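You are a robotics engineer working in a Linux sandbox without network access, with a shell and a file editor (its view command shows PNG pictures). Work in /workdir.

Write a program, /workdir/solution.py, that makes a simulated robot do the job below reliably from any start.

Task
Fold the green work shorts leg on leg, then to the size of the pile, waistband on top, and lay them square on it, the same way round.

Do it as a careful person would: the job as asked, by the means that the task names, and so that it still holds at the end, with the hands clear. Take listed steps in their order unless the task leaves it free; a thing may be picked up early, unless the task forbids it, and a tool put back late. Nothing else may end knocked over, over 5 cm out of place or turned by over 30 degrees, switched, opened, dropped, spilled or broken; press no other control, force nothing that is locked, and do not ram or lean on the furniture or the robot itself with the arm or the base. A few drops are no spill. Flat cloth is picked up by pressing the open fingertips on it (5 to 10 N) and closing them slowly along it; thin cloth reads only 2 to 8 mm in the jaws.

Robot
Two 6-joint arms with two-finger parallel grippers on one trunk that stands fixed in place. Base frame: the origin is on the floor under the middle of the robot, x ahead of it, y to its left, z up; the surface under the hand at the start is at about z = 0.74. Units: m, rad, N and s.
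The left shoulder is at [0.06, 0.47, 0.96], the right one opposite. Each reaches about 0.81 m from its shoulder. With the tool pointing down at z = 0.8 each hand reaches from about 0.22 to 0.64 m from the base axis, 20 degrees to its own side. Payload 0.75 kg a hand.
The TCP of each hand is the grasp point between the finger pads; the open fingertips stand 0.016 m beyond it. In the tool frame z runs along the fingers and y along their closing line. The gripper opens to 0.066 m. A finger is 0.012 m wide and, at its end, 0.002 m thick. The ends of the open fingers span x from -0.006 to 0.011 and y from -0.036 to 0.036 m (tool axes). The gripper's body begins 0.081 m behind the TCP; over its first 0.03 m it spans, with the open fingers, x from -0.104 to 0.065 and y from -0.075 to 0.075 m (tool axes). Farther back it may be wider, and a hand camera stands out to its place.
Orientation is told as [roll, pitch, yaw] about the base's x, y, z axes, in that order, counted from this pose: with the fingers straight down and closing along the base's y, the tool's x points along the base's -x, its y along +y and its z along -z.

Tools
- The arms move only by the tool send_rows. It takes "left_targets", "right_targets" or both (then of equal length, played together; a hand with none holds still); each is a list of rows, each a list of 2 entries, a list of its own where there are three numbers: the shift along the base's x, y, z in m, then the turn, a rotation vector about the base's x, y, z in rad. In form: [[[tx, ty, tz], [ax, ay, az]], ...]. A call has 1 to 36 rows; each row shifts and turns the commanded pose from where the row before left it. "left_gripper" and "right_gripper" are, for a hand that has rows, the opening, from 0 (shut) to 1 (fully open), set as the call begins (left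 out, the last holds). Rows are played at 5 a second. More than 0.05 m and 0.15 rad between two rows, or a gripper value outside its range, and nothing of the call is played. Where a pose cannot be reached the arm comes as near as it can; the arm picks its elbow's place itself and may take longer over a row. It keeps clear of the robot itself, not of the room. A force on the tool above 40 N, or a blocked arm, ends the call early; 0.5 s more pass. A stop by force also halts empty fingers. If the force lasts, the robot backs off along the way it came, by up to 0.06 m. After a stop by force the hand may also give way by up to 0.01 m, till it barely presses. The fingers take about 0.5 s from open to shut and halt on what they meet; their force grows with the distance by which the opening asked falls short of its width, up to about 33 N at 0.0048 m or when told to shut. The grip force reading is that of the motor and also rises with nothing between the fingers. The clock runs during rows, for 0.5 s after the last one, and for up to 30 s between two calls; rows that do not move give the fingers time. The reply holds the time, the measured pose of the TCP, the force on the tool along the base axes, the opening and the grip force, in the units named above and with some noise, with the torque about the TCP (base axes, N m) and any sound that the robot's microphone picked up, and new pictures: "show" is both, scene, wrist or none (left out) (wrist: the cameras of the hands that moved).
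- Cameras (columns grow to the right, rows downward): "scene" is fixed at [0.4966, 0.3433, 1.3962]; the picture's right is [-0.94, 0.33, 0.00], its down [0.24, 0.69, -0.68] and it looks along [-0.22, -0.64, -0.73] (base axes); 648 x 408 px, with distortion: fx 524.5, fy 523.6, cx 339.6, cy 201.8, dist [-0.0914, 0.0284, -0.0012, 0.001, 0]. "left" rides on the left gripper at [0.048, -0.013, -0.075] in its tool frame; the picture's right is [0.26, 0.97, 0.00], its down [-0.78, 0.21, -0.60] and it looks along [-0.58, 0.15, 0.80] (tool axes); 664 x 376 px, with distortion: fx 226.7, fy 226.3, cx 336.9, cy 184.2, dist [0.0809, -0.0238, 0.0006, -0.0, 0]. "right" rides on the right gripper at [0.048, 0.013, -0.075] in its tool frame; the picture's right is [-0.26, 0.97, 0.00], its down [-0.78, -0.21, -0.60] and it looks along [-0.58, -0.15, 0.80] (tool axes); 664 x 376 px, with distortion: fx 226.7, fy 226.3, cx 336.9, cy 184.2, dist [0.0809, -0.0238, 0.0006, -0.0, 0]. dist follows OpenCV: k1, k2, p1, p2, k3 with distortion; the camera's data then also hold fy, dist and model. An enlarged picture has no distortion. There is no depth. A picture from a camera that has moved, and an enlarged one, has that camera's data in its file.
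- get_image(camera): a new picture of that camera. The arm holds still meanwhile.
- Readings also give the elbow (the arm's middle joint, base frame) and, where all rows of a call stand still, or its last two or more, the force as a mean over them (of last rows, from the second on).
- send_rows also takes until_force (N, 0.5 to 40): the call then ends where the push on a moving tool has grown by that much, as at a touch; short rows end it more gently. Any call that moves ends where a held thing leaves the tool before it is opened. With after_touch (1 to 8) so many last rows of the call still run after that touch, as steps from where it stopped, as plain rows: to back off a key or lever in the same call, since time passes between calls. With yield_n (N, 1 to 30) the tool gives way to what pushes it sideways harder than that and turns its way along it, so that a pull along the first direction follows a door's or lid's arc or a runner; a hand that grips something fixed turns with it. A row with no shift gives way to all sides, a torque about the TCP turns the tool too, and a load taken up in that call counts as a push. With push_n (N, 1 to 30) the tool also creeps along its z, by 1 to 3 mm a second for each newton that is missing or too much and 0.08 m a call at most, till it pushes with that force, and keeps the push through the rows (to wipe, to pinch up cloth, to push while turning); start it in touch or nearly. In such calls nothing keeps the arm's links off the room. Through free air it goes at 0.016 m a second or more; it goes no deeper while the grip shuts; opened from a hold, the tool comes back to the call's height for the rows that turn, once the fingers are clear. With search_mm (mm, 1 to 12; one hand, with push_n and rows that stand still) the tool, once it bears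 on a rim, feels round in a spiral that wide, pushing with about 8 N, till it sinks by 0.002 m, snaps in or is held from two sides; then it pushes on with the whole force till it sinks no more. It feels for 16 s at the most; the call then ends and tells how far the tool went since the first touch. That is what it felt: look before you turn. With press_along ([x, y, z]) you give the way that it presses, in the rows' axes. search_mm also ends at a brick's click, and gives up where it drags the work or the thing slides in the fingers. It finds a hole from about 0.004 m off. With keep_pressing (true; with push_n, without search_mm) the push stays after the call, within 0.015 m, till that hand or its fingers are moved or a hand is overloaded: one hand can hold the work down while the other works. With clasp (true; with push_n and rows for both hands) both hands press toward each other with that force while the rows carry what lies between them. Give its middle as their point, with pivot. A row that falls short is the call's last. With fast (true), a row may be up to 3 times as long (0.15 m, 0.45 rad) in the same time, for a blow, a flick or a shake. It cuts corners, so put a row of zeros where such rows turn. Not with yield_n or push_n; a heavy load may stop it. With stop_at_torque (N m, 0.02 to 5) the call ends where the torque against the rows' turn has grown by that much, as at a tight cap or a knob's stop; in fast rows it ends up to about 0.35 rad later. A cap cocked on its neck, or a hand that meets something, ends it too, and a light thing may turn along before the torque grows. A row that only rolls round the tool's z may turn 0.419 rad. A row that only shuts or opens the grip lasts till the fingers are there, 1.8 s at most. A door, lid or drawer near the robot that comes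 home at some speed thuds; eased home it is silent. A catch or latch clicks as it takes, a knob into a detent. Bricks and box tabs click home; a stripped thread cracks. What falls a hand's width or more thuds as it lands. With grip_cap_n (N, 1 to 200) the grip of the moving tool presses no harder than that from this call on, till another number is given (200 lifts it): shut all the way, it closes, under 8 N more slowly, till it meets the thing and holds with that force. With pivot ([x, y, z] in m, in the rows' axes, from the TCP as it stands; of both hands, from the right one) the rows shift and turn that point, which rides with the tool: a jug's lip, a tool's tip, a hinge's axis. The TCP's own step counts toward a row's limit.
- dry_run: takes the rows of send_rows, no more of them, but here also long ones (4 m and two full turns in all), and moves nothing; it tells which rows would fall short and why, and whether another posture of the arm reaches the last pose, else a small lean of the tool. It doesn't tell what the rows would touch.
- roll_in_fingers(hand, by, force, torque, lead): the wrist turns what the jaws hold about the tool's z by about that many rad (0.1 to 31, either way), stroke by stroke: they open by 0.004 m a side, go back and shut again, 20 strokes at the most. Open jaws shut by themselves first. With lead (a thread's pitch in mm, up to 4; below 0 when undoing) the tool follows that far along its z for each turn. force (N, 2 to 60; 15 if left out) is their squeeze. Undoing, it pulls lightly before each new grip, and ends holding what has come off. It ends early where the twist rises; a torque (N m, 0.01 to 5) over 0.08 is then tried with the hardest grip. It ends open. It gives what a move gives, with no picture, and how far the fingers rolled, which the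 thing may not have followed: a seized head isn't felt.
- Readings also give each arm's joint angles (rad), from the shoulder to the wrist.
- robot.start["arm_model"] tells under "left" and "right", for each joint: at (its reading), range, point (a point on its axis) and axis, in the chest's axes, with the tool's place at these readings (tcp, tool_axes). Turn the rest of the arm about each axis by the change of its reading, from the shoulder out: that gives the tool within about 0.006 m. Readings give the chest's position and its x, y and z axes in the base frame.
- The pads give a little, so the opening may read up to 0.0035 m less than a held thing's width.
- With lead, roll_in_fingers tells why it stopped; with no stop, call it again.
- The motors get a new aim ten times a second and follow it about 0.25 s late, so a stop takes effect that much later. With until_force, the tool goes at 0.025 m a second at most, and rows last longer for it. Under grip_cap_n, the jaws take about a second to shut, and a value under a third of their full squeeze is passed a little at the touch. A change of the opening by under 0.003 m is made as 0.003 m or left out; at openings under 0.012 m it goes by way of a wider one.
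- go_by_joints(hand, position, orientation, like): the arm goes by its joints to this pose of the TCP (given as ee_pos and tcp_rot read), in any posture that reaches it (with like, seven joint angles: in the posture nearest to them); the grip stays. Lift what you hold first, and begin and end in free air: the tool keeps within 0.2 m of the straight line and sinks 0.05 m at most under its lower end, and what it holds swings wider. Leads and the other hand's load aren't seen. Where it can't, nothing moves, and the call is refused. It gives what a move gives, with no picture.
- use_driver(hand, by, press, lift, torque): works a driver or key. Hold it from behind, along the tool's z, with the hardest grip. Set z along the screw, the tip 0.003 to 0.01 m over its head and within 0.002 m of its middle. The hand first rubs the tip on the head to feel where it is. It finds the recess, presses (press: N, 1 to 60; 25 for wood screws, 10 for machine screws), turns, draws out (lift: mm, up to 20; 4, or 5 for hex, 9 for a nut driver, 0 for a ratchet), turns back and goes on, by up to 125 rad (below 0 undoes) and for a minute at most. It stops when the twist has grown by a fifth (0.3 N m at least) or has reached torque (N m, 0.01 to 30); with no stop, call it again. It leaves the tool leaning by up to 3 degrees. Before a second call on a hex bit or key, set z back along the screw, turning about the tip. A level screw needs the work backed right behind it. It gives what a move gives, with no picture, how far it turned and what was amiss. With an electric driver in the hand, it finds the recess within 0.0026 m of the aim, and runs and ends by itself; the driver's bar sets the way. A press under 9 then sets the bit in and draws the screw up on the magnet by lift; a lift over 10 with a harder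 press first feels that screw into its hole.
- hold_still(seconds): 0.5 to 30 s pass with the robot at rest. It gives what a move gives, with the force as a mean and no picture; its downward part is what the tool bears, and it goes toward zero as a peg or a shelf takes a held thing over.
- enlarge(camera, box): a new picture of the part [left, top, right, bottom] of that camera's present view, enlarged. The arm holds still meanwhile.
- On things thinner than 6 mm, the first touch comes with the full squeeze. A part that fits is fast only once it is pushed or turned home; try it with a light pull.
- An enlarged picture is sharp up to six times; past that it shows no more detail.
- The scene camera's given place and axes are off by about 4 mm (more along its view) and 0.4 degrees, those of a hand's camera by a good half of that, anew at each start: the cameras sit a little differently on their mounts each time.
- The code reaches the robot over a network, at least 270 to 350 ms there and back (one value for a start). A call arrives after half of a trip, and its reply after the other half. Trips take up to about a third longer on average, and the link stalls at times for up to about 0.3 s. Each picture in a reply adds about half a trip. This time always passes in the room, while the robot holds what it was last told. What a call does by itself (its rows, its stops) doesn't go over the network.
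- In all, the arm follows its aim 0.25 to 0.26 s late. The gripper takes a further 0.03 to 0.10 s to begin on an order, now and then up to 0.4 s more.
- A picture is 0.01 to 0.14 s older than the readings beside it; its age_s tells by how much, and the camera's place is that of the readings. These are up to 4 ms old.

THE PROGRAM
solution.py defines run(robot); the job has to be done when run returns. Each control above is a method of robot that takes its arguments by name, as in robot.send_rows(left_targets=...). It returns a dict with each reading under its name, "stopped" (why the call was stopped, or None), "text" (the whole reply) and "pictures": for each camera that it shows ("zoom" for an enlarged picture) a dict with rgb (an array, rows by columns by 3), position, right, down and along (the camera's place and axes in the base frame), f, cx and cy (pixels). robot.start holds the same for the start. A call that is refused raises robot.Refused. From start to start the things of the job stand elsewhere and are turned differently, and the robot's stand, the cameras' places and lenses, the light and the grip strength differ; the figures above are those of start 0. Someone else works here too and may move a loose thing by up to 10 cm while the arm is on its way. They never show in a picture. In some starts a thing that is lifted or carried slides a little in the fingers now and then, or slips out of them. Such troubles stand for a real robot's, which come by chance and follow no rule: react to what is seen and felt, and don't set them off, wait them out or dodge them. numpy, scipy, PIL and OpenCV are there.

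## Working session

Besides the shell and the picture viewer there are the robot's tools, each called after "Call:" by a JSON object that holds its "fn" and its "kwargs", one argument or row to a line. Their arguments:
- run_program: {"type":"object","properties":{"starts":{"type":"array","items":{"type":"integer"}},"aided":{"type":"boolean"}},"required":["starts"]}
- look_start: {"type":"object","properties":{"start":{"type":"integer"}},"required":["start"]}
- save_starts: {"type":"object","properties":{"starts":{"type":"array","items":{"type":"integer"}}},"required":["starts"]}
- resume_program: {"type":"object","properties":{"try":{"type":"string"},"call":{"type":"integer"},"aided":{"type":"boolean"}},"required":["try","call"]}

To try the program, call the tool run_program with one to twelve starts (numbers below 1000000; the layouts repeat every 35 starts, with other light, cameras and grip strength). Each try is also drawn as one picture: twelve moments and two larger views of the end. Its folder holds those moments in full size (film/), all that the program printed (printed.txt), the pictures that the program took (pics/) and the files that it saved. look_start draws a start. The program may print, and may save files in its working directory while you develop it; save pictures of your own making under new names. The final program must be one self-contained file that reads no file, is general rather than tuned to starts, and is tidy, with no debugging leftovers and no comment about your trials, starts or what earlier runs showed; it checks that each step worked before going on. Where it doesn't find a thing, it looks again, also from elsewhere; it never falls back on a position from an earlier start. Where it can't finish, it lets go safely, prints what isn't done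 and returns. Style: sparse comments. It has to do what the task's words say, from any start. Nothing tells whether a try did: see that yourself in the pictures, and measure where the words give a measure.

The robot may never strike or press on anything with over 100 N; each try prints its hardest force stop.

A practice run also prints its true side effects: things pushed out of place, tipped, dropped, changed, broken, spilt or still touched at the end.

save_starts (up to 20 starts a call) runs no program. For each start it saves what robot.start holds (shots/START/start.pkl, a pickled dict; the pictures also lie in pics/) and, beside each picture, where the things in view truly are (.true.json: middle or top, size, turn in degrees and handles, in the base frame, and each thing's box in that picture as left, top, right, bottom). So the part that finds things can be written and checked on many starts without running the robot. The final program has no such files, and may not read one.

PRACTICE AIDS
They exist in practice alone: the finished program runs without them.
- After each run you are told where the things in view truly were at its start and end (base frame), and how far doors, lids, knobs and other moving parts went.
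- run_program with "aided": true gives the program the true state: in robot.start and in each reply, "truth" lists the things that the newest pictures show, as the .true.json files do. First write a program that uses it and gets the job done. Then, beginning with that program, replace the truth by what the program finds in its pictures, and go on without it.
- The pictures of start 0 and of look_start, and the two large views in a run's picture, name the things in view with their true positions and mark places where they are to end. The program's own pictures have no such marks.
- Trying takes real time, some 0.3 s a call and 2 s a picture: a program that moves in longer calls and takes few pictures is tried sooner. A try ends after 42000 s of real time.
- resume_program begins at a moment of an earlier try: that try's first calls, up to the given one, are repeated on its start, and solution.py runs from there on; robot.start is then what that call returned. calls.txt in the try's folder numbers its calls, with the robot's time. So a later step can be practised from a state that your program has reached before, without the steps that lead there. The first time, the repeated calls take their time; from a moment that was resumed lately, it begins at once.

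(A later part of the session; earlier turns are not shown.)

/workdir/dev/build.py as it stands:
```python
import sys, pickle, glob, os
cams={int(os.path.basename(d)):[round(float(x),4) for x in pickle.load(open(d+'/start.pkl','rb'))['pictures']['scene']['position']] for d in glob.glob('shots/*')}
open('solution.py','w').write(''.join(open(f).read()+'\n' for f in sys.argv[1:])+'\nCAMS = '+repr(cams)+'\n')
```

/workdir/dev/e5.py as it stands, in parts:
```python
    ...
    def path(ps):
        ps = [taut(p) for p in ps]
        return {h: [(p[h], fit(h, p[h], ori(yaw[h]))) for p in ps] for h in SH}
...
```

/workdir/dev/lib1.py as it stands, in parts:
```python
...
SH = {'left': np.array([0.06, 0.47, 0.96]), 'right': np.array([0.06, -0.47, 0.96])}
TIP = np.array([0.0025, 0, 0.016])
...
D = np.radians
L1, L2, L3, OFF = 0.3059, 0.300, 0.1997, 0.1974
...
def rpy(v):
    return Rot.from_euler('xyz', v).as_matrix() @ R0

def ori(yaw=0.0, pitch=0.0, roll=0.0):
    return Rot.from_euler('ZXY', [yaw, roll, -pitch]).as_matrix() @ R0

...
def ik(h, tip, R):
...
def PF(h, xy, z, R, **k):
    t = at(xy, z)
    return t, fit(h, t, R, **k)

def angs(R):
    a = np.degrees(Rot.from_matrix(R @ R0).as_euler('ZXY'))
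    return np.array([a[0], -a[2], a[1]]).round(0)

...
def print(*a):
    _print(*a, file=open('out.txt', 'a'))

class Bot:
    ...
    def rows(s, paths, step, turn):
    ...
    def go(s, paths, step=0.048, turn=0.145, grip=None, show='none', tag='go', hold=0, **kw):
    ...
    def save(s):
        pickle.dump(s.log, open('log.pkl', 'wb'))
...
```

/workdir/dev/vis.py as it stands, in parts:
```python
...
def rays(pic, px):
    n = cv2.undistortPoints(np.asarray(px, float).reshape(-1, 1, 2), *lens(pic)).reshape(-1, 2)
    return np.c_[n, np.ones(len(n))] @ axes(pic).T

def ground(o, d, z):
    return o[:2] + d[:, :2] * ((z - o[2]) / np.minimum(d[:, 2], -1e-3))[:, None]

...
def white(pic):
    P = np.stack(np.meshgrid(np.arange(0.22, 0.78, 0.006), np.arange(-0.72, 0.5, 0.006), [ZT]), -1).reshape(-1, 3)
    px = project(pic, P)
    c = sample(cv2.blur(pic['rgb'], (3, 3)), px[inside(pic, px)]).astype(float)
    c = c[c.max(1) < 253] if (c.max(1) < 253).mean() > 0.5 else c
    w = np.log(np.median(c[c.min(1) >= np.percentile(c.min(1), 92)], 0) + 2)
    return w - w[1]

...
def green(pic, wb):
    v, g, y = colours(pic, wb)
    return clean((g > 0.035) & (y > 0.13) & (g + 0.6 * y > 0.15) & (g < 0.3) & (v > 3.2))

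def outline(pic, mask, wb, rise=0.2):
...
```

View /workdir/dev/o.png

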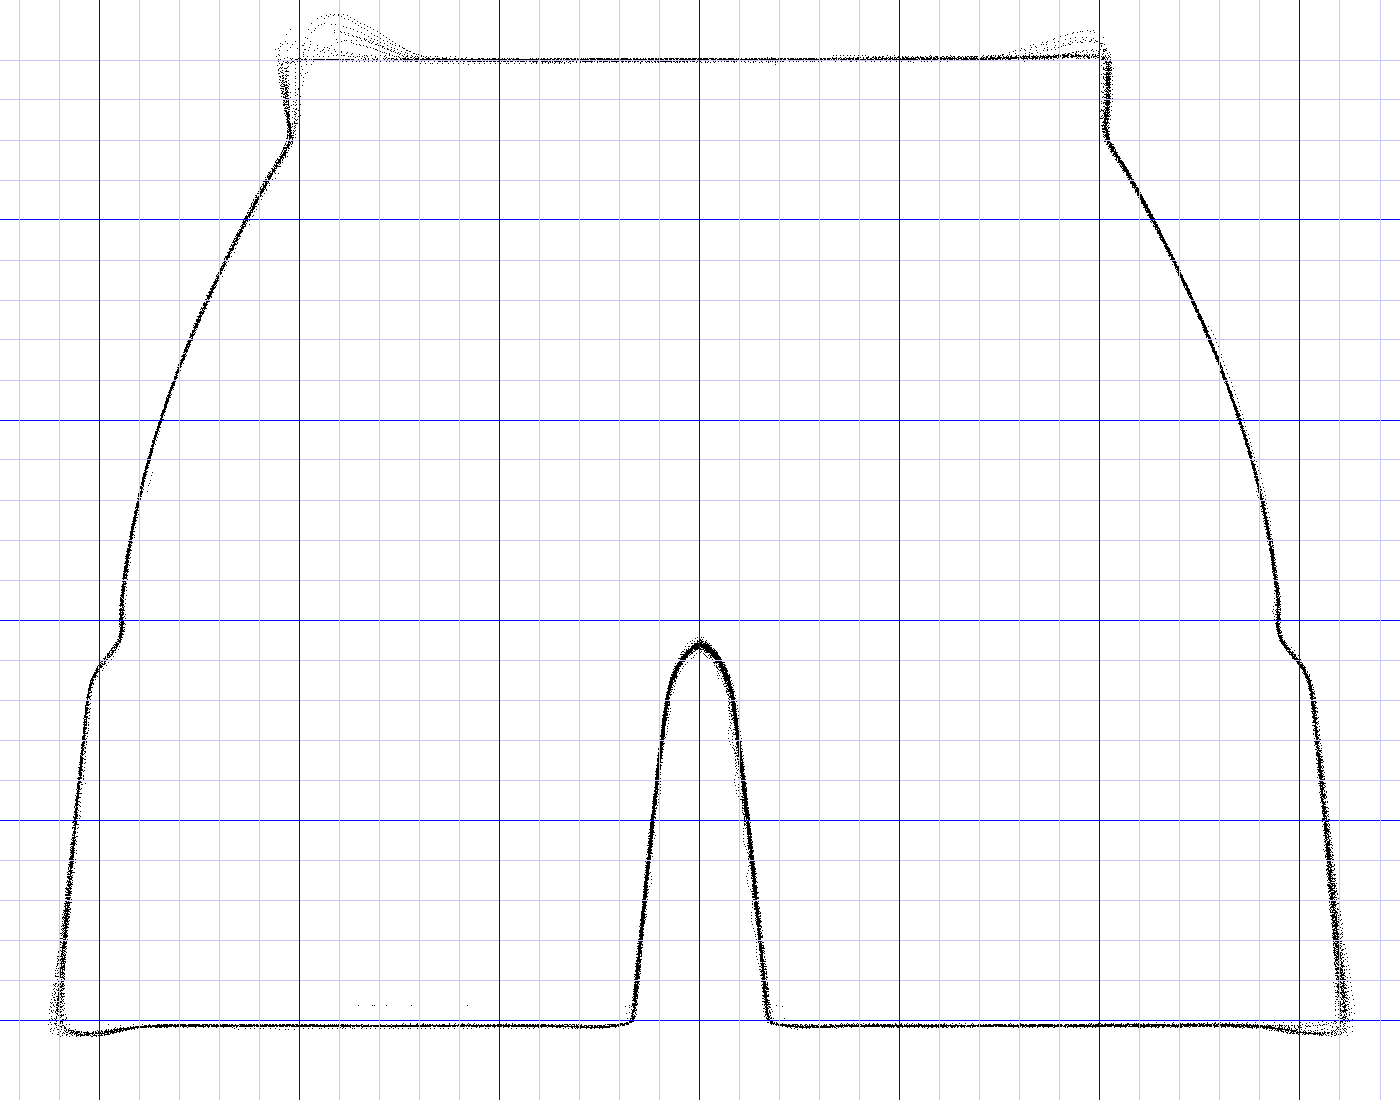

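```bash
cd /workdir && cat >> dev/vis.py <<'E'

from scipy.spatial import cKDTree
HALF = np.array([(0.188, 0), (0.185, 0.006), (0.175, 0.0125), (0.16, 0.017), (-0.002, 0.034), (-0.003, 0.321), (0.16, 0.306), (0.175, 0.302), (0.19, 0.29), (0.21, 0.289),
                 (0.26, 0.28), (0.3, 0.2695), (0.34, 0.255), (0.38, 0.237), (0.41, 0.221), (0.44, 0.204), (0.48, 0.204), (0.48, 0)])

class Shape:
    def __init__(s, poly):
        s.poly = np.asarray(poly, float)
        sign = np.sign(cv2.contourArea(s.poly.astype('f4'), True))
        P, N = [], []
        for a, b in zip(s.poly, np.roll(s.poly, -1, 0)):
            L = np.linalg.norm(b - a)
            k = int(L / 0.002) + 1
            P.append(a + (b - a) * ((np.arange(k) + 0.5) / k)[:, None])
            N.append(np.tile(sign * np.array([b[1] - a[1], a[0] - b[0]]) / L, (k, 1)))
        s.P, s.N = np.vstack(P), np.vstack(N)
        s.tree = cKDTree(np.c_[s.P, 0.02 * s.N])

FLAT = Shape(np.vstack([HALF, HALF[-2:0:-1] * [1, -1]]))

def rot2(a):
    return np.array([[np.cos(a), -np.sin(a)], [np.sin(a), np.cos(a)]])
E
cat > dev/cal.py <<'E'
exec(open('dev/lib1.py').read()); print=_print; exec(open('dev/vis.py').read())
import glob,json
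def tpose(t):
    c=np.array(t['own_corners'])[:,:2]; Q=(c[0]+c[1])/2; n=c[0]-c[1]; return Q,np.arctan2(-n[0],n[1])
def camfit(p,wb,Q,a,sig=0.01):
    px,n=outline(p,green(p,wb),wb); px,n=px[::3],n[::3]
    if len(px)<30: return None
    d=rays(p,px); d2=rays(p,px+n); o=np.array(p['position'])
    def G(v,d): return (ground(o+v[3:],d@Rot.from_rotvec(v[:3]).as_matrix().T,0.741)-Q)@rot2(a)
    v=np.zeros(6)
    for sc in (0.02,0.01,0.005,0.003,0.002,0.0015,0.0015):
        g=G(v,d); dn=G(v,d2)-g; w=np.linalg.norm(dn,axis=1); dn/=w[:,None]
        dist,i=FLAT.tree.query(np.c_[g,0.02*dn]); k=(dist<0.02+3*sc)&(w<0.01)
        if k.sum()<20: return None
        W=1/np.hypot(w[k]*0.7,0.001)
        f=lambda v:np.r_[((G(v,d[k])-FLAT.P[i[k]])*FLAT.N[i[k]]).sum(1)*W/4,v[:3]/0.1,v[3:]/sig]
        r=least_squares(f,v,loss='cauchy',f_scale=max(sc/0.004,0.4)); v=r.x
    cov=np.linalg.inv(r.jac.T@r.jac)
    return v,np.sqrt(np.diag(cov)),np.median(abs(r.fun[:-6]))*4,k.sum()
if __name__=='__main__':
    out={'left':[],'right':[]}
    for f in sorted(glob.glob('shots/*/start.pkl'),key=lambda f:int(f.split('/')[1])):
        d=pickle.load(open(f,'rb')); s=f.split('/')[1]
        t=json.load(open(glob.glob(f'shots/{s}/pics/*scene.true.json')[0]))['things'][0]
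        for h in SH:
            p=d['pictures'][h]; r=camfit(p,white(p),*tpose(t))
            if r is None: continue
            v=r[0]; R=rpy(d[h+'_tcp_rot']); tip=np.array(d[h+'_ee_pos'])+R@TIP
            et=v[3:]+np.cross(v[:3],tip-p['position'])
            out[h].append(np.r_[np.degrees(v[:3]),et*1000,np.degrees(r[1][:3]),r[2]])
            if int(s)<8: print(s,h,out[h][-1].round(1))
    for h in SH: a=np.array(out[h]); print(h,len(a)); print(a.mean(0).round(1)); print(a.std(0).round(1)); print(a.min(0).round(1)); print(a.max(0).round(1))
E
time python3 dev/cal.py
```

```text
0 left [-3.1  0.4  1.8 -6.7 -7.   1.8  0.2  0.4  0.5  0.1]
0 right [-0.7 -1.9 -1.6  3.5  5.2 -2.6  0.5  0.4  0.4  0.2]
1 left [ 1.5 -0.6  0.3  4.1  6.5 -1.1  0.2  0.4  0.3  0.2]
1 right [-0.7  3.   1.5  1.4 -4.2  7.   0.7  0.4  0.4  0.2]
2 left [ 2.5 -1.8  3.4  6.8  3.7 -2.8  0.4  0.6  0.5  0.2]
2 right [-0.8  2.7  0.3  2.  -0.6  1.5  1.   0.5  0.5  0.2]
3 left [-0.9  0.7  2.3 -2.3 -0.2  2.8  0.3  0.5  0.5  0.2]
3 right [ 1.8  1.7 -4.  -2.2  4.6 -3.5  0.2  0.4  0.3  0.2]
4 left [ 0.5  0.2 -1.1  2.6  1.8  1.6  0.3  0.5  0.5  0.2]
4 right [ 3.3  0.3 -5.7 -2.   6.   1.8  0.2  0.4  0.4  0.1]
5 left [-1.4 -2.4  0.8 -7.7 -8.1 -0.2  0.2  0.4  0.3  0.2]
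5 right [-0.3  0.1 -1.1  5.6 -3.7 -0.9  2.   2.2  0.8  0.2]
6 left [ 2.6  0.2  0.3  2.2 18.5 -2.   2.9  2.1  1.3  0.2]
6 right [-0.7  2.5  0.1 -1.6 -5.4  5.5  0.3  0.5  0.4  0.1]
7 left [ 1.4 -1.8  0.3  5.6  2.5 -2.7  0.9  1.9  0.9  0.3]
7 right [ 1.9  0.6 -2.2 -6.3  3.8  9.1  0.3  0.4  0.4  0.2]
left 58
[-0.1  0.1  0.5  0.7  2.6  0.8  0.9  0.8  0.5  0.2]
[1.9 1.1 1.5 3.8 4.5 2.8 1.  0.7 0.2 0.1]
[-3.7 -2.7 -4.5 -7.7 -8.1 -4.4  0.2  0.3  0.3  0.1]
[ 4.7  2.9  4.   8.3 18.5  7.6  3.8  3.2  1.3  0.4]
right 58
[-0.2  1.2 -1.3  0.7 -2.2  2.5  0.8  0.6  0.4  0.2]
[1.3 2.2 2.3 3.6 4.6 3.4 0.5 0.5 0.1 0. ]
[ -3.7  -3.6  -5.7  -6.8 -10.6  -3.5   0.2   0.3   0.3   0.1]
[ 3.3  4.   2.2  9.9 11.  10.4  2.5  2.4  1.   0.3]
real	0m4.795s
user	0m4.469s
sys	0m0.388s
```

```bash
cd /workdir && cat > /tmp/t7.py <<'E'
import sys; sys.path.insert(0,'dev')
exec(open('dev/cal.py').read().split("if __name__")[0])
def jac(am,q):
    at_=np.array(am['at']); P=np.array(am['point'],float); A=np.array(am['axis'],float)
    for j in range(len(q)):
        R=Rot.from_rotvec(A[j]*(q[j]-at_[j])).as_matrix()
        P[j+1:]=(P[j+1:]-P[j])@R.T+P[j]; A[j+1:]=A[j+1:]@R.T
    return P+[0,0,0.96],A
for s in (1,316,106):
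    d=pickle.load(open(f'shots/{s}/start.pkl','rb')); L=pickle.load(open(f'runs/007_start{s}/log.pkl','rb'))
    t=json.load(open(glob.glob(f'shots/{s}/pics/*scene.true.json')[0]))['things'][0]
    for h in SH:
        wb=white(d['pictures'][h]); rows=[]; last=None
        for r in [d]+[x[1] if isinstance(x,tuple) else x for x in L]:
            if h not in r.get('pictures',{}) or h+'_ee_pos' not in r: continue
            q=np.array(r[h+'_joint angles'])
            if last is not None and abs(q-last).max()<0.02: continue
            last=q
            p=r['pictures'][h]; f=camfit(p,wb,*tpose(t))
            if f is None or f[1][:3].max()>0.02: continue
            v=f[0]; R=rpy(r[h+'_tcp_rot']); tip=np.array(r[h+'_ee_pos'])+R@TIP
            P,A=jac(d['arm_model'][h],q)
            J=np.r_[A.T,np.cross(A,p['position']-P).T]
            rows.append((J,v,f[1],tip,R,q,v[3:]+np.cross(v[:3],tip-p['position'])))
        W=[1/np.hypot(r[2],[0.003]*3+[0.0015]*3) for r in rows]
        M=np.vstack([r[0]*w[:,None] for r,w in zip(rows,W)]+[np.eye(7)/0.03]); y=np.concatenate([r[1]*w for r,w in zip(rows,W)]+[np.zeros(7)])
        dq=np.linalg.lstsq(M,y,rcond=None)[0]
        print(s,h,'dq',np.degrees(dq).round(1))
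        for r in rows:
            e=r[1]-r[0]@dq
            print('   ',r[3].round(2),angs(r[4]),'q',r[5][[0,1,3,4,5,6]].round(1),'err',np.degrees(r[1][:3]).round(1),(r[6]*1000).round(0),'res',np.degrees(e[:3]).round(1),(e[3:]*1000).round(0))
E
python3 /tmp/t7.py
```

```text
1 left dq [-0.4  0.4 -0.  -0.4 -1.4  0.9  0.1]
    [0.32 0.14 1.03] [-0. -0.  1.] q [0.9 0.2 1.4 0.  1.6 0.9] err [ 1.5 -0.6  0.3] [ 4.  7. -1.] res [-0.  -0.2 -0.2] [-1.  1. -0.]
    [0.4  0.22 1.12] [  0. -13.  -1.] q [0.6 0.5 0.7 0.2 2.2 0.6] err [ 1.7 -0.1  0.7] [ 4.  7. -1.] res [ 0.1 -0.1 -0.2] [ 1. -0.  0.]
    [0.4  0.22 0.96] [  1. -15.   0.] q [0.6 0.4 1.3 0.1 1.6 0.6] err [1.7 0.  0.1] [ 3.  8. -1.] res [ 0.1 -0.1  0. ] [0. 1. 0.]
    [0.4  0.23 0.86] [-0.  5.  0.] q [ 0.7  0.3  1.8 -0.1  1.   0.7] err [ 1.9  0.1 -0.2] [ 4.  5. -1.] res [ 0.4  0.  -0. ] [ 1. -2.  0.]
    [0.28 0.24 0.86] [0. 6. 0.] q [ 0.9  0.   2.2 -0.1  0.9  0.9] err [ 1.4 -0.2  0.1] [ 4.  6. -1.] res [-0.   0.   0.4] [ 0.  1. -1.]
1 right dq [-1.4  0.2 -0.  -1.2  2.1  3.  -2.8]
    [ 0.34 -0.1   0.99] [ 0. -0. -1.] q [0.9 0.4 1.2 0.  1.6 0.9] err [-0.7  3.   1.5] [ 1. -4.  7.] res [-0.4  0.2  0.2] [3. 4. 2.]
    [ 0.35 -0.49  1.15] [  3. -16.   1.] q [-0.1  0.   1.2 -0.   2.2 -0.1] err [3.1 1.9 2. ] [-3. -3.  2.] res [0.2 0.1 0.1] [ 5. -3. -4.]
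    [ 0.42 -0.26  1.07] [  2. -22.   2.] q [0.4 0.5 0.8 0.2 2.2 0.5] err [2.4 2.9 2.3] [  3. -11.   5.] res [ 0.5  0.4 -0. ] [ 8. -4. -3.]
316 left dq [-0.1 -0.   0.  -0.1 -1.   0.8  0. ]
    [0.33 0.13 1.03] [-0. -0.  1.] q [0.9 0.3 1.3 0.  1.6 0.9] err [ 1.  -0.8  0.1] [ 2.  5. -1.] res [-0.1 -0.3 -0.1] [-1.  0. -2.]
    [0.35 0.5  1.15] [-0.  0. -1.] q [-0.1 -0.2  1.4  0.   1.9 -0.1] err [1.2 0.7 0.1] [-1.  1. -1.] res [ 0.2 -0.  -0.4] [ 2. -3. -2.]
    [0.4  0.22 1.12] [  0. -14.  -1.] q [0.6 0.5 0.7 0.2 2.2 0.7] err [ 1.1 -0.1  0.5] [ 2.  5. -0.] res [-0.  -0.1  0. ] [ 2. -0. -1.]
    [0.4  0.22 0.96] [  1. -15.   0.] q [0.6 0.4 1.3 0.1 1.6 0.6] err [ 1.1 -0.1  0. ] [0. 6. 3.] res [-0.  -0.1  0.1] [-1.  1.  2.]
    [0.39 0.22 0.86] [0. 5. 0.] q [ 0.7  0.3  1.8 -0.1  1.   0.7] err [ 1.7  0.6 -0.4] [2. 3. 3.] res [ 0.6  0.7 -0. ] [ 2. -3.  3.]
    [0.28 0.24 0.86] [-0.  6.  0.] q [ 0.9  0.   2.2 -0.1  0.9  0.9] err [ 0.9 -0.3 -0.1] [ 6.  3. -1.] res [-0.1  0.   0.3] [ 4. -1. -2.]
    [0.27 0.25 0.8 ] [-0.  7. -1.] q [ 0.9  0.1  2.3 -0.1  0.6  1. ] err [-0.3 -0.3 -0.8] [-0.  8.  2.] res [-1.2 -0.1 -0.2] [-2.  6.  2.]
316 right dq [-1.4 -0.  -0.  -0.9  2.2  2.9 -3. ]
    [ 0.34 -0.1   0.97] [ 0. -0. -1.] q [0.9 0.4 1.3 0.  1.5 0.9] err [-0.6  3.   1.5] [-2. -5.  7.] res [-0.3  0.   0.1] [0. 3. 2.]
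    [ 0.35 -0.48  1.15] [ -0. -16.   1.] q [-0.1  0.   1.2  0.   2.2 -0. ] err [3.1 2.  2.4] [-4. -2.  5.] res [0.1 0.1 0.2] [ 5. -2. -2.]
    [ 0.42 -0.26  1.07] [ -1. -22.   1.] q [0.4 0.5 0.8 0.2 2.2 0.5] err [2.6 3.1 2.5] [  2. -14.   5.] res [ 0.5  0.6 -0.1] [ 8. -7. -3.]
106 left dq [ 0.5 -0.8 -0.   0.5 -1.   1.1  0.6]
    [0.38 0.18 0.96] [-0. -1.  1.] q [0.7 0.3 1.5 0.  1.4 0.7] err [ 1.4 -0.2  0.1] [-1.  3.  3.] res [ 0.2 -0.1  0.1] [ 3. -2. -0.]
    [0.4  0.22 1.12] [  0. -13.  -1.] q [0.6 0.5 0.7 0.2 2.2 0.6] err [ 1.4 -0.   0.5] [-0.  3.  5.] res [ 0.  -0.1  0.1] [ 5. -1.  1.]
    [0.39 0.22 0.86] [-0.  5.  0.] q [ 0.7  0.3  1.8 -0.1  1.   0.7] err [ 1.4  0.3 -0.3] [-2.  3.  4.] res [ 0.2  0.3 -0. ] [ 2. -1.  1.]
    [0.28 0.24 0.87] [-0.  6.  0.] q [ 0.9  0.   2.2 -0.1  0.9  0.9] err [ 0.5 -0.2 -0.4] [-2.  5.  3.] res [-0.5  0.  -0. ] [1. 1. 1.]
    [0.27 0.25 0.79] [-0.  7. -1.] q [ 0.9  0.1  2.4 -0.2  0.6  1. ] err [ 0.1 -0.1 -0.7] [-5.  6.  2.] res [-0.9 -0.  -0.2] [-2.  4.  0.]
106 right dq [-1.4  0.7  0.  -0.1  2.2  1.6 -3.1]
    [ 0.35 -0.49  1.15] [ -0. -16.   1.] q [-0.1  0.   1.2 -0.   2.2 -0.1] err [3.  1.8 2.2] [-3. -1. -1.] res [-0.  -0.2 -0.1] [ 0. -1.  0.]
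    [ 0.42 -0.26  1.07] [ -1. -22.   1.] q [0.4 0.5 0.8 0.2 2.2 0.5] err [2.2 3.2 2.6] [ 5. -9.  1.] res [0.2 0.4 0.1] [ 7. -4.  3.]
```

```bash
cd /workdir && cat > dev/e6.py <<'E'
def run(robot):
    b = Bot(robot)
    try:
        seq = [((0.38, 0.22), 1.0, (0, -20, 0), (0.38, -0.2), 1.0, (0, -20, 0)),
               ((0.36, 0.25), 0.93, (-50, -10, 0), (0.36, -0.1), 0.93, (50, -10, 0)),
               ((0.42, 0.28), 0.9, (-90, 0, 0), (0.42, -0.1), 0.9, (90, 0, 0)),
               ((0.55, 0.25), 0.88, (-30, 10, 0), (0.3, 0.0), 0.88, (20, -10, 0)),
               ((0.62, 0.15), 0.83, (15, 15, 0), (0.28, 0.05), 0.83, (15, 0, 0)),
               ((0.45, 0.3), 0.9, (60, 0, 0), (0.5, -0.1), 0.88, (-25, 0, 0)),
               ((0.32, 0.1), 0.88, (0, 0, 0), (0.55, -0.25), 0.9, (60, 0, 0)),
               ((0.3, 0.35), 0.95, (0, -15, 15), (0.36, -0.3), 0.95, (0, -15, 25)),
               ((0.5, 0.3), 1.0, (0, -15, -20), (0.45, -0.45), 1.0, (90, 0, 0))]
        for pl, zl, al, pr, zr, ar in seq:
            b.go({'left': PF('left', pl, zl, ori(*D(al))), 'right': PF('right', pr, zr, ori(*D(ar)))}, show='wrist', hold=2)
        b.go({'left': PF('left', (0.36, 0.42), 1.05, ori(0)), 'right': PF('right', (0.36, -0.42), 1.05, ori(0, -0.4))}, show='both', hold=2)
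    finally:
        b.save()
E
python3 dev/build.py dev/lib1.py dev/e6.py
```

```text
(no output)
```

Call:
{"fn": "run_program", "kwargs": {
  "starts": [316,3,4,80,12,21,26,0,2,33,17,8],
  "aided": true
}}

```text
start 316: the program ran to its end; ended at 31 s after 10 calls; force stops 0; side effects: none; picture: runs/010_start316/film.png
truly, at the start (base frame, m): green work shorts middle [0.468, 0.079, 0.743], its own corners (two of the hem, then the upper outer ends) [[0.223, 0.39, 0.746], [0.238, -0.244, 0.746], [0.714, -0.114, 0.747], [0.704, 0.279, 0.751]], the middle of its top edge [0.71, 0.085, 0.742], 100% lying open; folded work shorts middle [0.356, -0.491, 0.764], turned -82.0 degrees; folded work shorts middle [0.338, -0.49, 0.748], turned -84.0 degrees
truly, at the end (base frame, m): green work shorts middle [0.468, 0.079, 0.743], its own corners (two of the hem, then the upper outer ends) [[0.223, 0.39, 0.746], [0.238, -0.244, 0.746], [0.714, -0.114, 0.747], [0.704, 0.279, 0.751]], the middle of its top edge [0.71, 0.085, 0.742], 100% lying open; folded work shorts middle [0.356, -0.491, 0.764], turned -82.0 degrees; folded work shorts middle [0.338, -0.49, 0.748], turned -84.0 degrees

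start 3: the program ran to its end; ended at 31 s after 10 calls; force stops 0; side effects: none; picture: runs/010_start3/film.png
truly, at the start (base frame, m): green work shorts middle [0.418, 0.02, 0.743], its own corners (two of the hem, then the upper outer ends) [[0.18, 0.337, 0.746], [0.18, -0.297, 0.746], [0.659, -0.179, 0.747], [0.659, 0.214, 0.751]], the middle of its top edge [0.66, 0.02, 0.742], 100% lying open
truly, at the end (base frame, m): green work shorts middle [0.418, 0.02, 0.743], its own corners (two of the hem, then the upper outer ends) [[0.18, 0.337, 0.746], [0.18, -0.297, 0.746], [0.659, -0.179, 0.747], [0.659, 0.214, 0.751]], the middle of its top edge [0.66, 0.02, 0.742], 100% lying open; folded work shorts middle [0.49, -0.528, 0.764], turned -92.0 degrees; folded work shorts middle [0.47, -0.527, 0.748], turned -94.0 degrees

start 4: the program ran to its end; ended at 32 s after 10 calls; force stops 0; side effects: none; picture: runs/010_start4/film.png
truly, at the start (base frame, m): green work shorts middle [0.418, -0.03, 0.743], its own corners (two of the hem, then the upper outer ends) [[0.18, 0.287, 0.746], [0.18, -0.347, 0.746], [0.66, -0.228, 0.747], [0.659, 0.165, 0.751]], the middle of its top edge [0.66, -0.03, 0.742], 100% lying open
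truly, at the end (base frame, m): green work shorts middle [0.418, -0.03, 0.743], its own corners (two of the hem, then the upper outer ends) [[0.18, 0.287, 0.746], [0.18, -0.347, 0.746], [0.66, -0.228, 0.747], [0.659, 0.165, 0.751]], the middle of its top edge [0.66, -0.03, 0.742], 100% lying open; folded work shorts middle [0.373, -0.568, 0.764], turned -87.0 degrees; folded work shorts middle [0.354, -0.57, 0.748], turned -90.0 degrees

start 80: the program ran to its end; ended at 31 s after 10 calls; force stops 0; side effects: none; picture: runs/010_start80/film.png
truly, at the start (base frame, m): green work shorts middle [0.468, 0.12, 0.743], its own corners (two of the hem, then the upper outer ends) [[0.23, 0.437, 0.746], [0.23, -0.197, 0.746], [0.71, -0.078, 0.747], [0.709, 0.315, 0.751]], the middle of its top edge [0.71, 0.12, 0.742], 100% lying open; folded work shorts middle [0.548, -0.414, 0.764], turned -73.0 degrees; folded work shorts middle [0.527, -0.41, 0.748], turned -76.0 degrees
truly, at the end (base frame, m): green work shorts middle [0.468, 0.12, 0.743], its own corners (two of the hem, then the upper outer ends) [[0.23, 0.437, 0.746], [0.23, -0.197, 0.746], [0.71, -0.078, 0.747], [0.709, 0.315, 0.751]], the middle of its top edge [0.71, 0.12, 0.742], 100% lying open; folded work shorts middle [0.548, -0.414, 0.764], turned -73.0 degrees; folded work shorts middle [0.527, -0.41, 0.748], turned -76.0 degrees

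start 12: the program ran to its end; ended at 33 s after 10 calls; force stops 0; side effects: none; picture: runs/010_start12/film.png
truly, at the start (base frame, m): green work shorts middle [0.418, 0.07, 0.743], its own corners (two of the hem, then the upper outer ends) [[0.18, 0.387, 0.746], [0.18, -0.247, 0.746], [0.659, -0.129, 0.747], [0.659, 0.264, 0.751]], the middle of its top edge [0.66, 0.07, 0.742], 100% lying open
truly, at the end (base frame, m): green work shorts middle [0.418, 0.07, 0.743], its own corners (two of the hem, then the upper outer ends) [[0.18, 0.387, 0.746], [0.18, -0.247, 0.746], [0.659, -0.129, 0.747], [0.659, 0.264, 0.751]], the middle of its top edge [0.66, 0.07, 0.742], 100% lying open; folded work shorts middle [0.441, -0.489, 0.764], turned -81.0 degrees; folded work shorts middle [0.423, -0.488, 0.748], turned -83.0 degrees

start 21: the program ran to its end; ended at 31 s after 10 calls; force stops 0; side effects: none; picture: runs/010_start21/film.png
truly, at the start (base frame, m): green work shorts middle [0.418, -0.03, 0.743], its own corners (two of the hem, then the upper outer ends) [[0.18, 0.287, 0.746], [0.18, -0.347, 0.746], [0.659, -0.229, 0.747], [0.659, 0.164, 0.751]], the middle of its top edge [0.66, -0.03, 0.742], 100% lying open
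truly, at the end (base frame, m): green work shorts middle [0.418, -0.03, 0.743], its own corners (two of the hem, then the upper outer ends) [[0.18, 0.287, 0.746], [0.18, -0.347, 0.746], [0.659, -0.229, 0.747], [0.659, 0.164, 0.751]], the middle of its top edge [0.66, -0.03, 0.742], 100% lying open; folded work shorts middle [0.51, -0.592, 0.764], turned -99.0 degrees; folded work shorts middle [0.495, -0.583, 0.748], turned -102.0 degrees

start 26: the program ran to its end; ended at 32 s after 10 calls; force stops 0; side effects: none; picture: runs/010_start26/film.png
truly, at the start (base frame, m): green work shorts middle [0.469, 0.133, 0.743], its own corners (two of the hem, then the upper outer ends) [[0.242, 0.458, 0.746], [0.221, -0.176, 0.746], [0.704, -0.073, 0.747], [0.716, 0.319, 0.751]], the middle of its top edge [0.711, 0.125, 0.742], 100% lying open; folded work shorts middle [0.39, -0.453, 0.764], turned -90.0 degrees; folded work shorts middle [0.37, -0.455, 0.748], turned -93.0 degrees
truly, at the end (base frame, m): green work shorts middle [0.469, 0.133, 0.743], its own corners (two of the hem, then the upper outer ends) [[0.242, 0.458, 0.746], [0.221, -0.176, 0.746], [0.704, -0.073, 0.747], [0.716, 0.319, 0.751]], the middle of its top edge [0.711, 0.125, 0.742], 100% lying open; folded work shorts middle [0.39, -0.453, 0.764], turned -90.0 degrees; folded work shorts middle [0.37, -0.455, 0.748], turned -93.0 degrees

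start 0: the program ran to its end; ended at 32 s after 10 calls; force stops 0; side effects: none; picture: runs/010_start0/film.png
truly, at the start (base frame, m): green work shorts middle [0.468, -0.08, 0.743], its own corners (two of the hem, then the upper outer ends) [[0.23, 0.237, 0.746], [0.23, -0.397, 0.746], [0.709, -0.279, 0.747], [0.709, 0.114, 0.751]], the middle of its top edge [0.71, -0.08, 0.742], 100% lying open
truly, at the end (base frame, m): green work shorts middle [0.468, -0.08, 0.743], its own corners (two of the hem, then the upper outer ends) [[0.23, 0.237, 0.746], [0.23, -0.397, 0.746], [0.709, -0.279, 0.747], [0.709, 0.114, 0.751]], the middle of its top edge [0.71, -0.08, 0.742], 100% lying open; folded work shorts middle [0.515, -0.634, 0.764], turned -100.0 degrees; folded work shorts middle [0.5, -0.624, 0.748], turned -102.0 degrees

start 2: the program ran to its end; ended at 32 s after 10 calls; force stops 0; side effects: none; picture: runs/010_start2/film.png
truly, at the start (base frame, m): green work shorts middle [0.418, 0.02, 0.743], its own corners (two of the hem, then the upper outer ends) [[0.18, 0.337, 0.746], [0.18, -0.297, 0.746], [0.659, -0.179, 0.747], [0.659, 0.214, 0.751]], the middle of its top edge [0.66, 0.02, 0.742], 100% lying open
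truly, at the end (base frame, m): green work shorts middle [0.418, 0.02, 0.743], its own corners (two of the hem, then the upper outer ends) [[0.18, 0.337, 0.746], [0.18, -0.297, 0.746], [0.659, -0.179, 0.747], [0.659, 0.214, 0.751]], the middle of its top edge [0.66, 0.02, 0.742], 100% lying open; folded work shorts middle [0.363, -0.537, 0.764], turned -89.0 degrees; folded work shorts middle [0.344, -0.541, 0.748], turned -92.0 degrees

start 33: the program ran to its end; ended at 32 s after 10 calls; force stops 0; side effects: none; picture: runs/010_start33/film.png
truly, at the start (base frame, m): green work shorts middle [0.418, 0.12, 0.743], its own corners (two of the hem, then the upper outer ends) [[0.18, 0.437, 0.746], [0.18, -0.197, 0.746], [0.66, -0.079, 0.747], [0.659, 0.314, 0.751]], the middle of its top edge [0.66, 0.12, 0.742], 100% lying open
truly, at the end (base frame, m): green work shorts middle [0.418, 0.12, 0.743], its own corners (two of the hem, then the upper outer ends) [[0.18, 0.437, 0.746], [0.18, -0.197, 0.746], [0.66, -0.079, 0.747], [0.659, 0.314, 0.751]], the middle of its top edge [0.66, 0.12, 0.742], 100% lying open; folded work shorts middle [0.36, -0.435, 0.764], turned -80.0 degrees; folded work shorts middle [0.342, -0.433, 0.748], turned -82.0 degrees; lid middle [0.75, -0.57, 1.006], turned -82.0 degrees

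start 17: the program ran to its end; ended at 33 s after 10 calls; force stops 0; side effects: none; picture: runs/010_start17/film.png
truly, at the start (base frame, m): green work shorts middle [0.518, 0.12, 0.743], its own corners (two of the hem, then the upper outer ends) [[0.28, 0.437, 0.746], [0.28, -0.197, 0.746], [0.76, -0.079, 0.747], [0.759, 0.314, 0.751]], the middle of its top edge [0.76, 0.12, 0.742], 100% lying open
truly, at the end (base frame, m): green work shorts middle [0.518, 0.12, 0.743], its own corners (two of the hem, then the upper outer ends) [[0.28, 0.437, 0.746], [0.28, -0.197, 0.746], [0.76, -0.079, 0.747], [0.759, 0.314, 0.751]], the middle of its top edge [0.76, 0.12, 0.742], 100% lying open; folded work shorts middle [0.472, -0.42, 0.764], turned -92.0 degrees; folded work shorts middle [0.452, -0.419, 0.748], turned -94.0 degrees

start 8: the program ran to its end; ended at 32 s after 10 calls; force stops 0; side effects: none; picture: runs/010_start8/film.png
truly, at the start (base frame, m): green work shorts middle [0.418, 0.02, 0.743], its own corners (two of the hem, then the upper outer ends) [[0.18, 0.337, 0.746], [0.18, -0.297, 0.746], [0.659, -0.179, 0.747], [0.659, 0.214, 0.751]], the middle of its top edge [0.66, 0.02, 0.742], 100% lying open
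truly, at the end (base frame, m): green work shorts middle [0.418, 0.02, 0.743], its own corners (two of the hem, then the upper outer ends) [[0.18, 0.337, 0.746], [0.18, -0.297, 0.746], [0.659, -0.179, 0.747], [0.659, 0.214, 0.751]], the middle of its top edge [0.66, 0.02, 0.742], 100% lying open; folded work shorts middle [0.455, -0.529, 0.764], turned -108.0 degrees; folded work shorts middle [0.447, -0.513, 0.748], turned -110.0 degrees
```

```bash
cd /workdir; grep -h "stopped\|out of reach" runs/010*/out.txt | cut -c1-200 | sort | uniq -c | head; cat > /tmp/t8.py <<'E'
import sys; sys.path.insert(0,'dev')
exec(open('dev/cal.py').read().split("if __name__")[0])
def jac(am,q):
    at_=np.array(am['at']); P=np.array(am['point'],float); A=np.array(am['axis'],float)
    for j in range(len(q)):
        R=Rot.from_rotvec(A[j]*(q[j]-at_[j])).as_matrix()
        P[j+1:]=(P[j+1:]-P[j])@R.T+P[j]; A[j+1:]=A[j+1:]@R.T
    k=[0,1,3,4,5,6]
    return (P+[0,0,0.96])[k],A[k]
out={}
for s in [316, 3, 4, 80, 12, 21, 26, 0, 2, 33, 17, 8]:
    d=pickle.load(open(f'shots/{s}/start.pkl','rb')); L=pickle.load(open(f'runs/010_start{s}/log.pkl','rb'))
    t=json.load(open(glob.glob(f'shots/{s}/pics/*scene.true.json')[0]))['things'][0]
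    for h in SH:
        wb=white(d['pictures'][h]); rows=[]
        for r in [d]+[x[1] for x in L]:
            q=np.array(r[h+'_joint angles'])
            p=r['pictures'][h]; f=camfit(p,wb,*tpose(t),sig=0.03)
            if f is None or f[1][:3].max()>0.015: continue
            R=rpy(r[h+'_tcp_rot']); tcp=np.array(r[h+'_ee_pos'])
            P,A=jac(d['arm_model'][h],q)
            rows.append(dict(P=P,A=A,v=f[0],sd=f[1],R=R,tcp=tcp,o=np.array(p['position']),q=q))
        out[s,h]=rows
pickle.dump(out,open('/tmp/cal.pkl','wb'))
E
python3 /tmp/t8.py; cat > /tmp/t9.py <<'E'
exec(open('dev/lib1.py').read()); print=_print
out=pickle.load(open('/tmp/cal.pkl','rb'))
def sk(v): return np.array([[0,-v[2],v[1]],[v[2],0,-v[0]],[-v[1],v[0],0]])
def cols(r,kind):
    A,P,o,R,t=r['A'],r['P'],r['o'],r['R'],r['tcp']
    if kind=='joint': return np.r_[A.T,np.cross(A,o-P).T],[0.01]*3+[0.04]*3
    if kind=='jointtcp': return np.r_[A.T,np.cross(A,o-t).T],[0.01]*3+[0.04]*3
    if kind=='big': return np.r_[A.T,np.cross(A,o-P).T][:,:3],[0.01]*3
    if kind=='wristtcp': return np.r_[A.T,np.cross(A,o-t).T][:,3:],[0.04]*3
    if kind=='tool': return np.r_[np.zeros((3,3)),R],[0.01]*3
    if kind=='base': return np.r_[np.zeros((3,3)),np.eye(3)],[0.01]*3
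    if kind=='toolrot': return np.r_[R,-sk(o-t)@R],[0.02]*3
    if kind=='baserot': return np.r_[np.eye(3),-sk(o-t)],[0.02]*3
for model in (['joint'],['jointtcp'],['joint','tool'],['joint','base'],['big','wristtcp'],['big','wristtcp','base'],['big','wristtcp','tool'],['joint','tool','base'],['joint','tool','toolrot'],['joint','tool','base','toolrot','baserot'],['toolrot','base']):
    E=[];X=[]
    for k,rows in out.items():
        Js=[np.hstack([cols(r,m)[0] for m in model]) for r in rows]; sg=np.concatenate([cols(rows[0],m)[1] for m in model])
        W=[1/np.hypot(r['sd'],[0.003]*3+[0.001]*3) for r in rows]
        def solve(idx):
            M=np.vstack([Js[i]*W[i][:,None] for i in idx]+[np.diag(1/sg)]); y=np.concatenate([rows[i]['v']*W[i] for i in idx]+[0*sg])
            return np.linalg.lstsq(M,y,rcond=None)[0]
        X.append(solve(range(len(rows))))
        for i in range(len(rows)):
            e=rows[i]['v']-Js[i]@solve([j for j in range(len(rows)) if j!=i]); E.append(np.r_[np.degrees(e[:3]),1000*e[3:]])
    E=np.array(E); print(model,len(E),(np.median(abs(E),0)*1.48).round(2),'  sd',(np.array(X).std(0)*1000).round(0),'mean',(np.array(X).mean(0)*1000).round(0))
E
python3 /tmp/t9.py
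```

```text
['joint'] 148 [0.27 0.26 0.34 3.9  2.02 1.74]   sd [18. 10. 12. 46. 29. 41.] mean [ 0.  0. -2. -3.  2. 27.]
['jointtcp'] 148 [0.32 0.28 0.36 4.06 4.8  3.89]   sd [ 4.  2.  2. 48. 22. 35.] mean [ 0.  1.  1. -3. -2. 27.]
['joint', 'tool'] 148 [0.28 0.22 0.33 2.75 2.01 1.8 ]   sd [16.  6.  4. 47. 24. 40.  3.  2.  2.] mean [ 0.  3. -0. -3. -2. 26.  0.  1. -2.]
['joint', 'base'] 148 [0.29 0.26 0.32 2.49 2.11 1.59]   sd [ 8.  4.  3. 47. 25. 37.  5.  5.  2.] mean [-0.  4. -1. -3. -3. 26. -1.  0.  2.]
['big', 'wristtcp'] 148 [0.28 0.27 0.33 2.96 2.18 1.89]   sd [ 8. 11. 10. 48. 23. 39.] mean [-1. -0. -1. -3.  1. 26.]
['big', 'wristtcp', 'base'] 148 [0.29 0.26 0.34 2.55 2.29 1.84]   sd [ 3.  4.  8. 48. 19. 36.  4.  3.  4.] mean [-1.  3. -3. -3. -0. 26. -0. -0.  1.]
['big', 'wristtcp', 'tool'] 148 [0.27 0.27 0.33 2.24 2.75 1.66]   sd [ 6.  7.  7. 48. 23. 38.  2.  2.  2.] mean [-1.  3. -1. -3. -1. 25.  0.  0. -2.]
['joint', 'tool', 'base'] 148 [0.29 0.27 0.31 2.28 1.8  1.53]   sd [ 8.  5.  2. 48. 25. 36.  2.  2.  3.  5.  5.  2.] mean [-0.  4. -0. -3. -3. 26.  0.  1. -1. -0. -0.  1.]
['joint', 'tool', 'toolrot'] 148 [0.25 0.26 0.33 2.76 2.05 1.8 ]   sd [16.  6.  4. 46. 24. 32.  3.  2.  2.  4.  3.  9.] mean [ 0.  2. -0. -5. -2. 22.  0.  1. -2. -1.  2.  2.]
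['joint', 'tool', 'base', 'toolrot', 'baserot'] 148 [0.2  0.22 0.32 2.43 1.64 1.63]   sd [ 7.  5.  2. 41. 22. 28.  2.  2.  3.  5.  4.  2.  3.  4.  8.  8.  7.  7.] mean [ 0.  3. -1. -8. -3. 20.  0.  1. -1. -1.  0.  1. -0.  1.  3. -0.  4.  2.]
['toolrot', 'base'] 148 [1.51 1.72 0.58 2.98 2.53 3.01]   sd [33. 16. 44.  3.  3.  4.] mean [ 4.  2. 11.  0.  1.  0.]
```

```bash
cd /workdir && cat > /tmp/t10.py <<'E'
exec(open('dev/lib1.py').read()); print=_print
src=open('dev/e6.py').read(); seq=eval(src[src.index('seq = ')+6:src.index('        for pl')].strip())
def Q(h,tip,R):
    w=tip-R@TIP-L3*R[:,2]-SH[h]; d,q2,q5,q6,q7=ik(h,tip,R); al=q2+OFF; r=np.hypot(*w[:2])
    be=np.arctan2(r-L1*np.sin(al),w[2]-L1*np.cos(al))
    return np.array([np.arctan2(w[1],w[0]),al,be-al,q5,q6,q7])
for h in SH:
    T=[PF(h,*( (x[0],x[1],ori(*D(x[2]))) if h=='left' else (x[3],x[4],ori(*D(x[5]))))) for x in seq]
    E=[]
    for s in [316, 3, 4, 80, 12, 21, 26, 0, 2, 33, 17, 8]:
        L=pickle.load(open(f'runs/010_start{s}/log.pkl','rb')); e=[]
        for (t,r),c in zip(L,T):
            R=rpy(r[h+'_tcp_rot']); e.append(Q(h,np.array(r[h+'_ee_pos'])+R@TIP,R)-Q(h,*c))
        E.append(e)
    E=np.array(E)*1000
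    for i in range(1,len(T)):
        a,b=T[i-1],T[i]; rv=Rot.from_matrix(b[1]@a[1].T).as_rotvec()
        m=(b[0]-0.15*(b[0]-a[0]),Rot.from_rotvec(-0.15*rv).as_matrix()@b[1])
        print(h,'last move',((Q(h,*b)-Q(h,*m))*1000).round(0),'err',E[:,i].mean(0).round(0),'sd',E[:,i].std(0).round(0))
    print(E[:,[2,4,8]].reshape(12,-1).round(0))
E
python3 /tmp/t10.py
```

```text
left last move [ -12.  -27.   72.   28.  -74. -111.] err [ 11.  21.  -7. -17.  13.  -7.] sd [3. 3. 6. 4. 7. 4.]
left last move [  29.    8.    3.  -17.  -33. -140.] err [  9.  -2. -16. -19.  33. -15.] sd [ 2.  3.  9.  3. 11.  3.]
left last move [  4.  53. -79.   9.  -0. 157.] err [  5. -13.  17. -20.   3. -18.] sd [3. 3. 7. 5. 7. 6.]
left last move [ -24.  100. -162.   39.   60.  141.] err [  3. -22.  49.   0. -29.  -1.] sd [ 2. 11. 19.  5. 12.  4.]
left last move [ 42. -89. 101. -43.  25.  60.] err [-8. 22. -2. 16. -1.  7.] sd [2. 9. 9. 3. 6. 3.]
left last move [-76.  42. -56.   0.  15. -81.] err [  2. -19.  20.   6.  -5.   8.] sd [3. 7. 9. 5. 6. 6.]
left last move [ 80. -44.  32.  36.  61. -69.] err [-1.  8. -6. -4.  1.  1.] sd [3. 4. 6. 4. 5. 4.]
left last move [  34.  115. -195.  -87.   69.  -11.] err [ 3. -9. 10. -5. -4.  8.] sd [2. 4. 9. 5. 7. 3.]
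[[  9.  -3. -23. -17.  45. -11.   5. -30.  64.  -5. -35.  -0.   6.  -7.   6. -10.   3.  10.]
 [  6.  -0. -14. -14.  31. -14.   5. -24.  55.  -4. -37.  -3.   6.  -7.  11.  -8.  -3.   2.]
 [  5.  -5. -20. -22.  40.  -9.   4. -29.  55.  -4. -29.  -2.   3.  -5.  -7.  -9.   7.   9.]
 [  8.  -9.   1. -19.  13. -18.  -2.  -3.  20.  12. -10.   7.  -1.  -4.   7.   3.  -8.   9.]
 [  8.  -2. -12. -17.  29. -15.   2.  -8.  23.   1. -13.  -2.  -1. -11.  17.   0. -16.  10.]
 [ 10.   2. -28. -24.  42. -15.   3. -22.  43.  -4. -25.  -8.   2. -18.  19.  -8.  -6.  10.]
 [  8.  -1. -22. -23.  38. -12.   2. -18.  37.   3. -22.  -2.   2. -11.   9.  -7.  -6.  13.]
 [ 13.  -1. -28. -21.  47. -19.   6. -29.  54.  -4. -29.  -4.   6.  -7.  -2. -10.   6.  11.]
 [  8.  -3. -18. -21.  40. -16.   6. -43.  89.   0. -53.   1.   4.  -5.   2.  -7.   4.   7.]
 [ 14.   3.   1. -17.  12. -15.   3. -16.  46.   5. -27.  -1.   3. -12.  23.   3. -11.   7.]
 [  9.   0. -11. -17.  22. -16.  -0. -11.  36.   9. -22.   6.   0.  -2.   7.  -4.  -7.   6.]
 [  9.  -4. -13. -18.  34. -16.   5. -26.  68.  -3. -45.  -1.   4. -14.  23.  -5.  -9.   4.]]
right last move [ 39.  24. -10. -28. -37.  91.] err [-9. -8.  3. 19. 12.  1.] sd [1. 4. 6. 2. 5. 3.]
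right last move [-16.   6.   5.   9. -36. 122.] err [ -7.   4. -26.  20.  34.   9.] sd [ 2.  4. 10.  2. 10.  3.]
right last move [  31.   31.  -44.   30.   20. -215.] err [ -4. -18.  24.   2. -12.   4.] sd [ 2.  6. 11.  4.  6.  4.]
right last move [ 18.  17.  -7. -20. -27. -34.] err [ -2. -22.  33.   4. -14.   3.] sd [ 2.  8. 11.  4.  6.  4.]
right last move [ -68.   52. -124.    0.   69.  -37.] err [  4. -22.  39.  -5. -20.  -0.] sd [ 3.  6. 14.  3.  8.  3.]
right last move [-42. -14.  16.  -2.   0. 264.] err [ -5.  46. -24.  22.  27.   5.] sd [ 2.  6. 12.  2. 10.  3.]
right last move [-42. -97. 132.  74. -13. -80.] err [-5. 16. -7.  7. 12. -1.] sd [4. 5. 5. 4. 6. 4.]
right last move [-40. -20.  -1. -37. -53. 258.] err [ -6.  44. -34.  17.  56.   5.] sd [3. 2. 9. 3. 9. 3.]
[[ -7.  -1. -30.  19.  37.  10.  -3. -24.  30.   4. -11.   2.  -8.  43. -40.  20.  61.   5.]
 [ -3.   2. -28.  16.  37.   4.  -1. -28.  47.   6. -24.   1. -10.  42. -24.  16.  51.   8.]
 [ -6.  10. -25.  19.  35.   7.  -1. -19.  31.   0. -16.  -3.  -2.  45. -36.  15.  46.   2.]
 [ -8.  10. -32.  21.  39.  10.  -2. -15.  18.  -0.  -9.  -2.  -9.  43. -41.  16.  66.   6.]
 [ -9.  -1. -14.  20.  34.  12.  -4. -34.  51.  12. -19.  10.  -6.  41. -29.  14.  60.   4.]
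 [ -5.   2. -10.  18.  13.  10.  -1. -12.  21.  -1. -16.   2.  -5.  46. -31.  19.  51.   8.]
 [ -6.   4. -35.  20.  46.   9.  -3. -30.  34.   4. -16.   6.  -6.  45. -40.  22.  66.   7.]
 [ -7.   5. -14.  20.  18.  12.  -2. -16.  35.   1. -10.   1.  -6.  41. -15.  20.  39.   7.]
 [ -8.   3. -28.  24.  35.   5.  -5. -18.  28.   4. -16.   9.  -4.  44. -33.  18.  55.   4.]
 [ -8.  -0. -25.  24.  39.  14.  -1. -37.  46.   1. -22.   1. -12.  46. -46.  21.  66.   9.]
 [ -6.  12. -47.  21.  51.   7.  -4. -16.  19.   9.  -3.   6.   0.  50. -44.  13.  65.  -0.]
 [ -8.   4. -27.  22.  29.   6.  -3. -20.  32.   1.  -6.   2.  -3.  43. -33.  14.  49.  -1.]]
```

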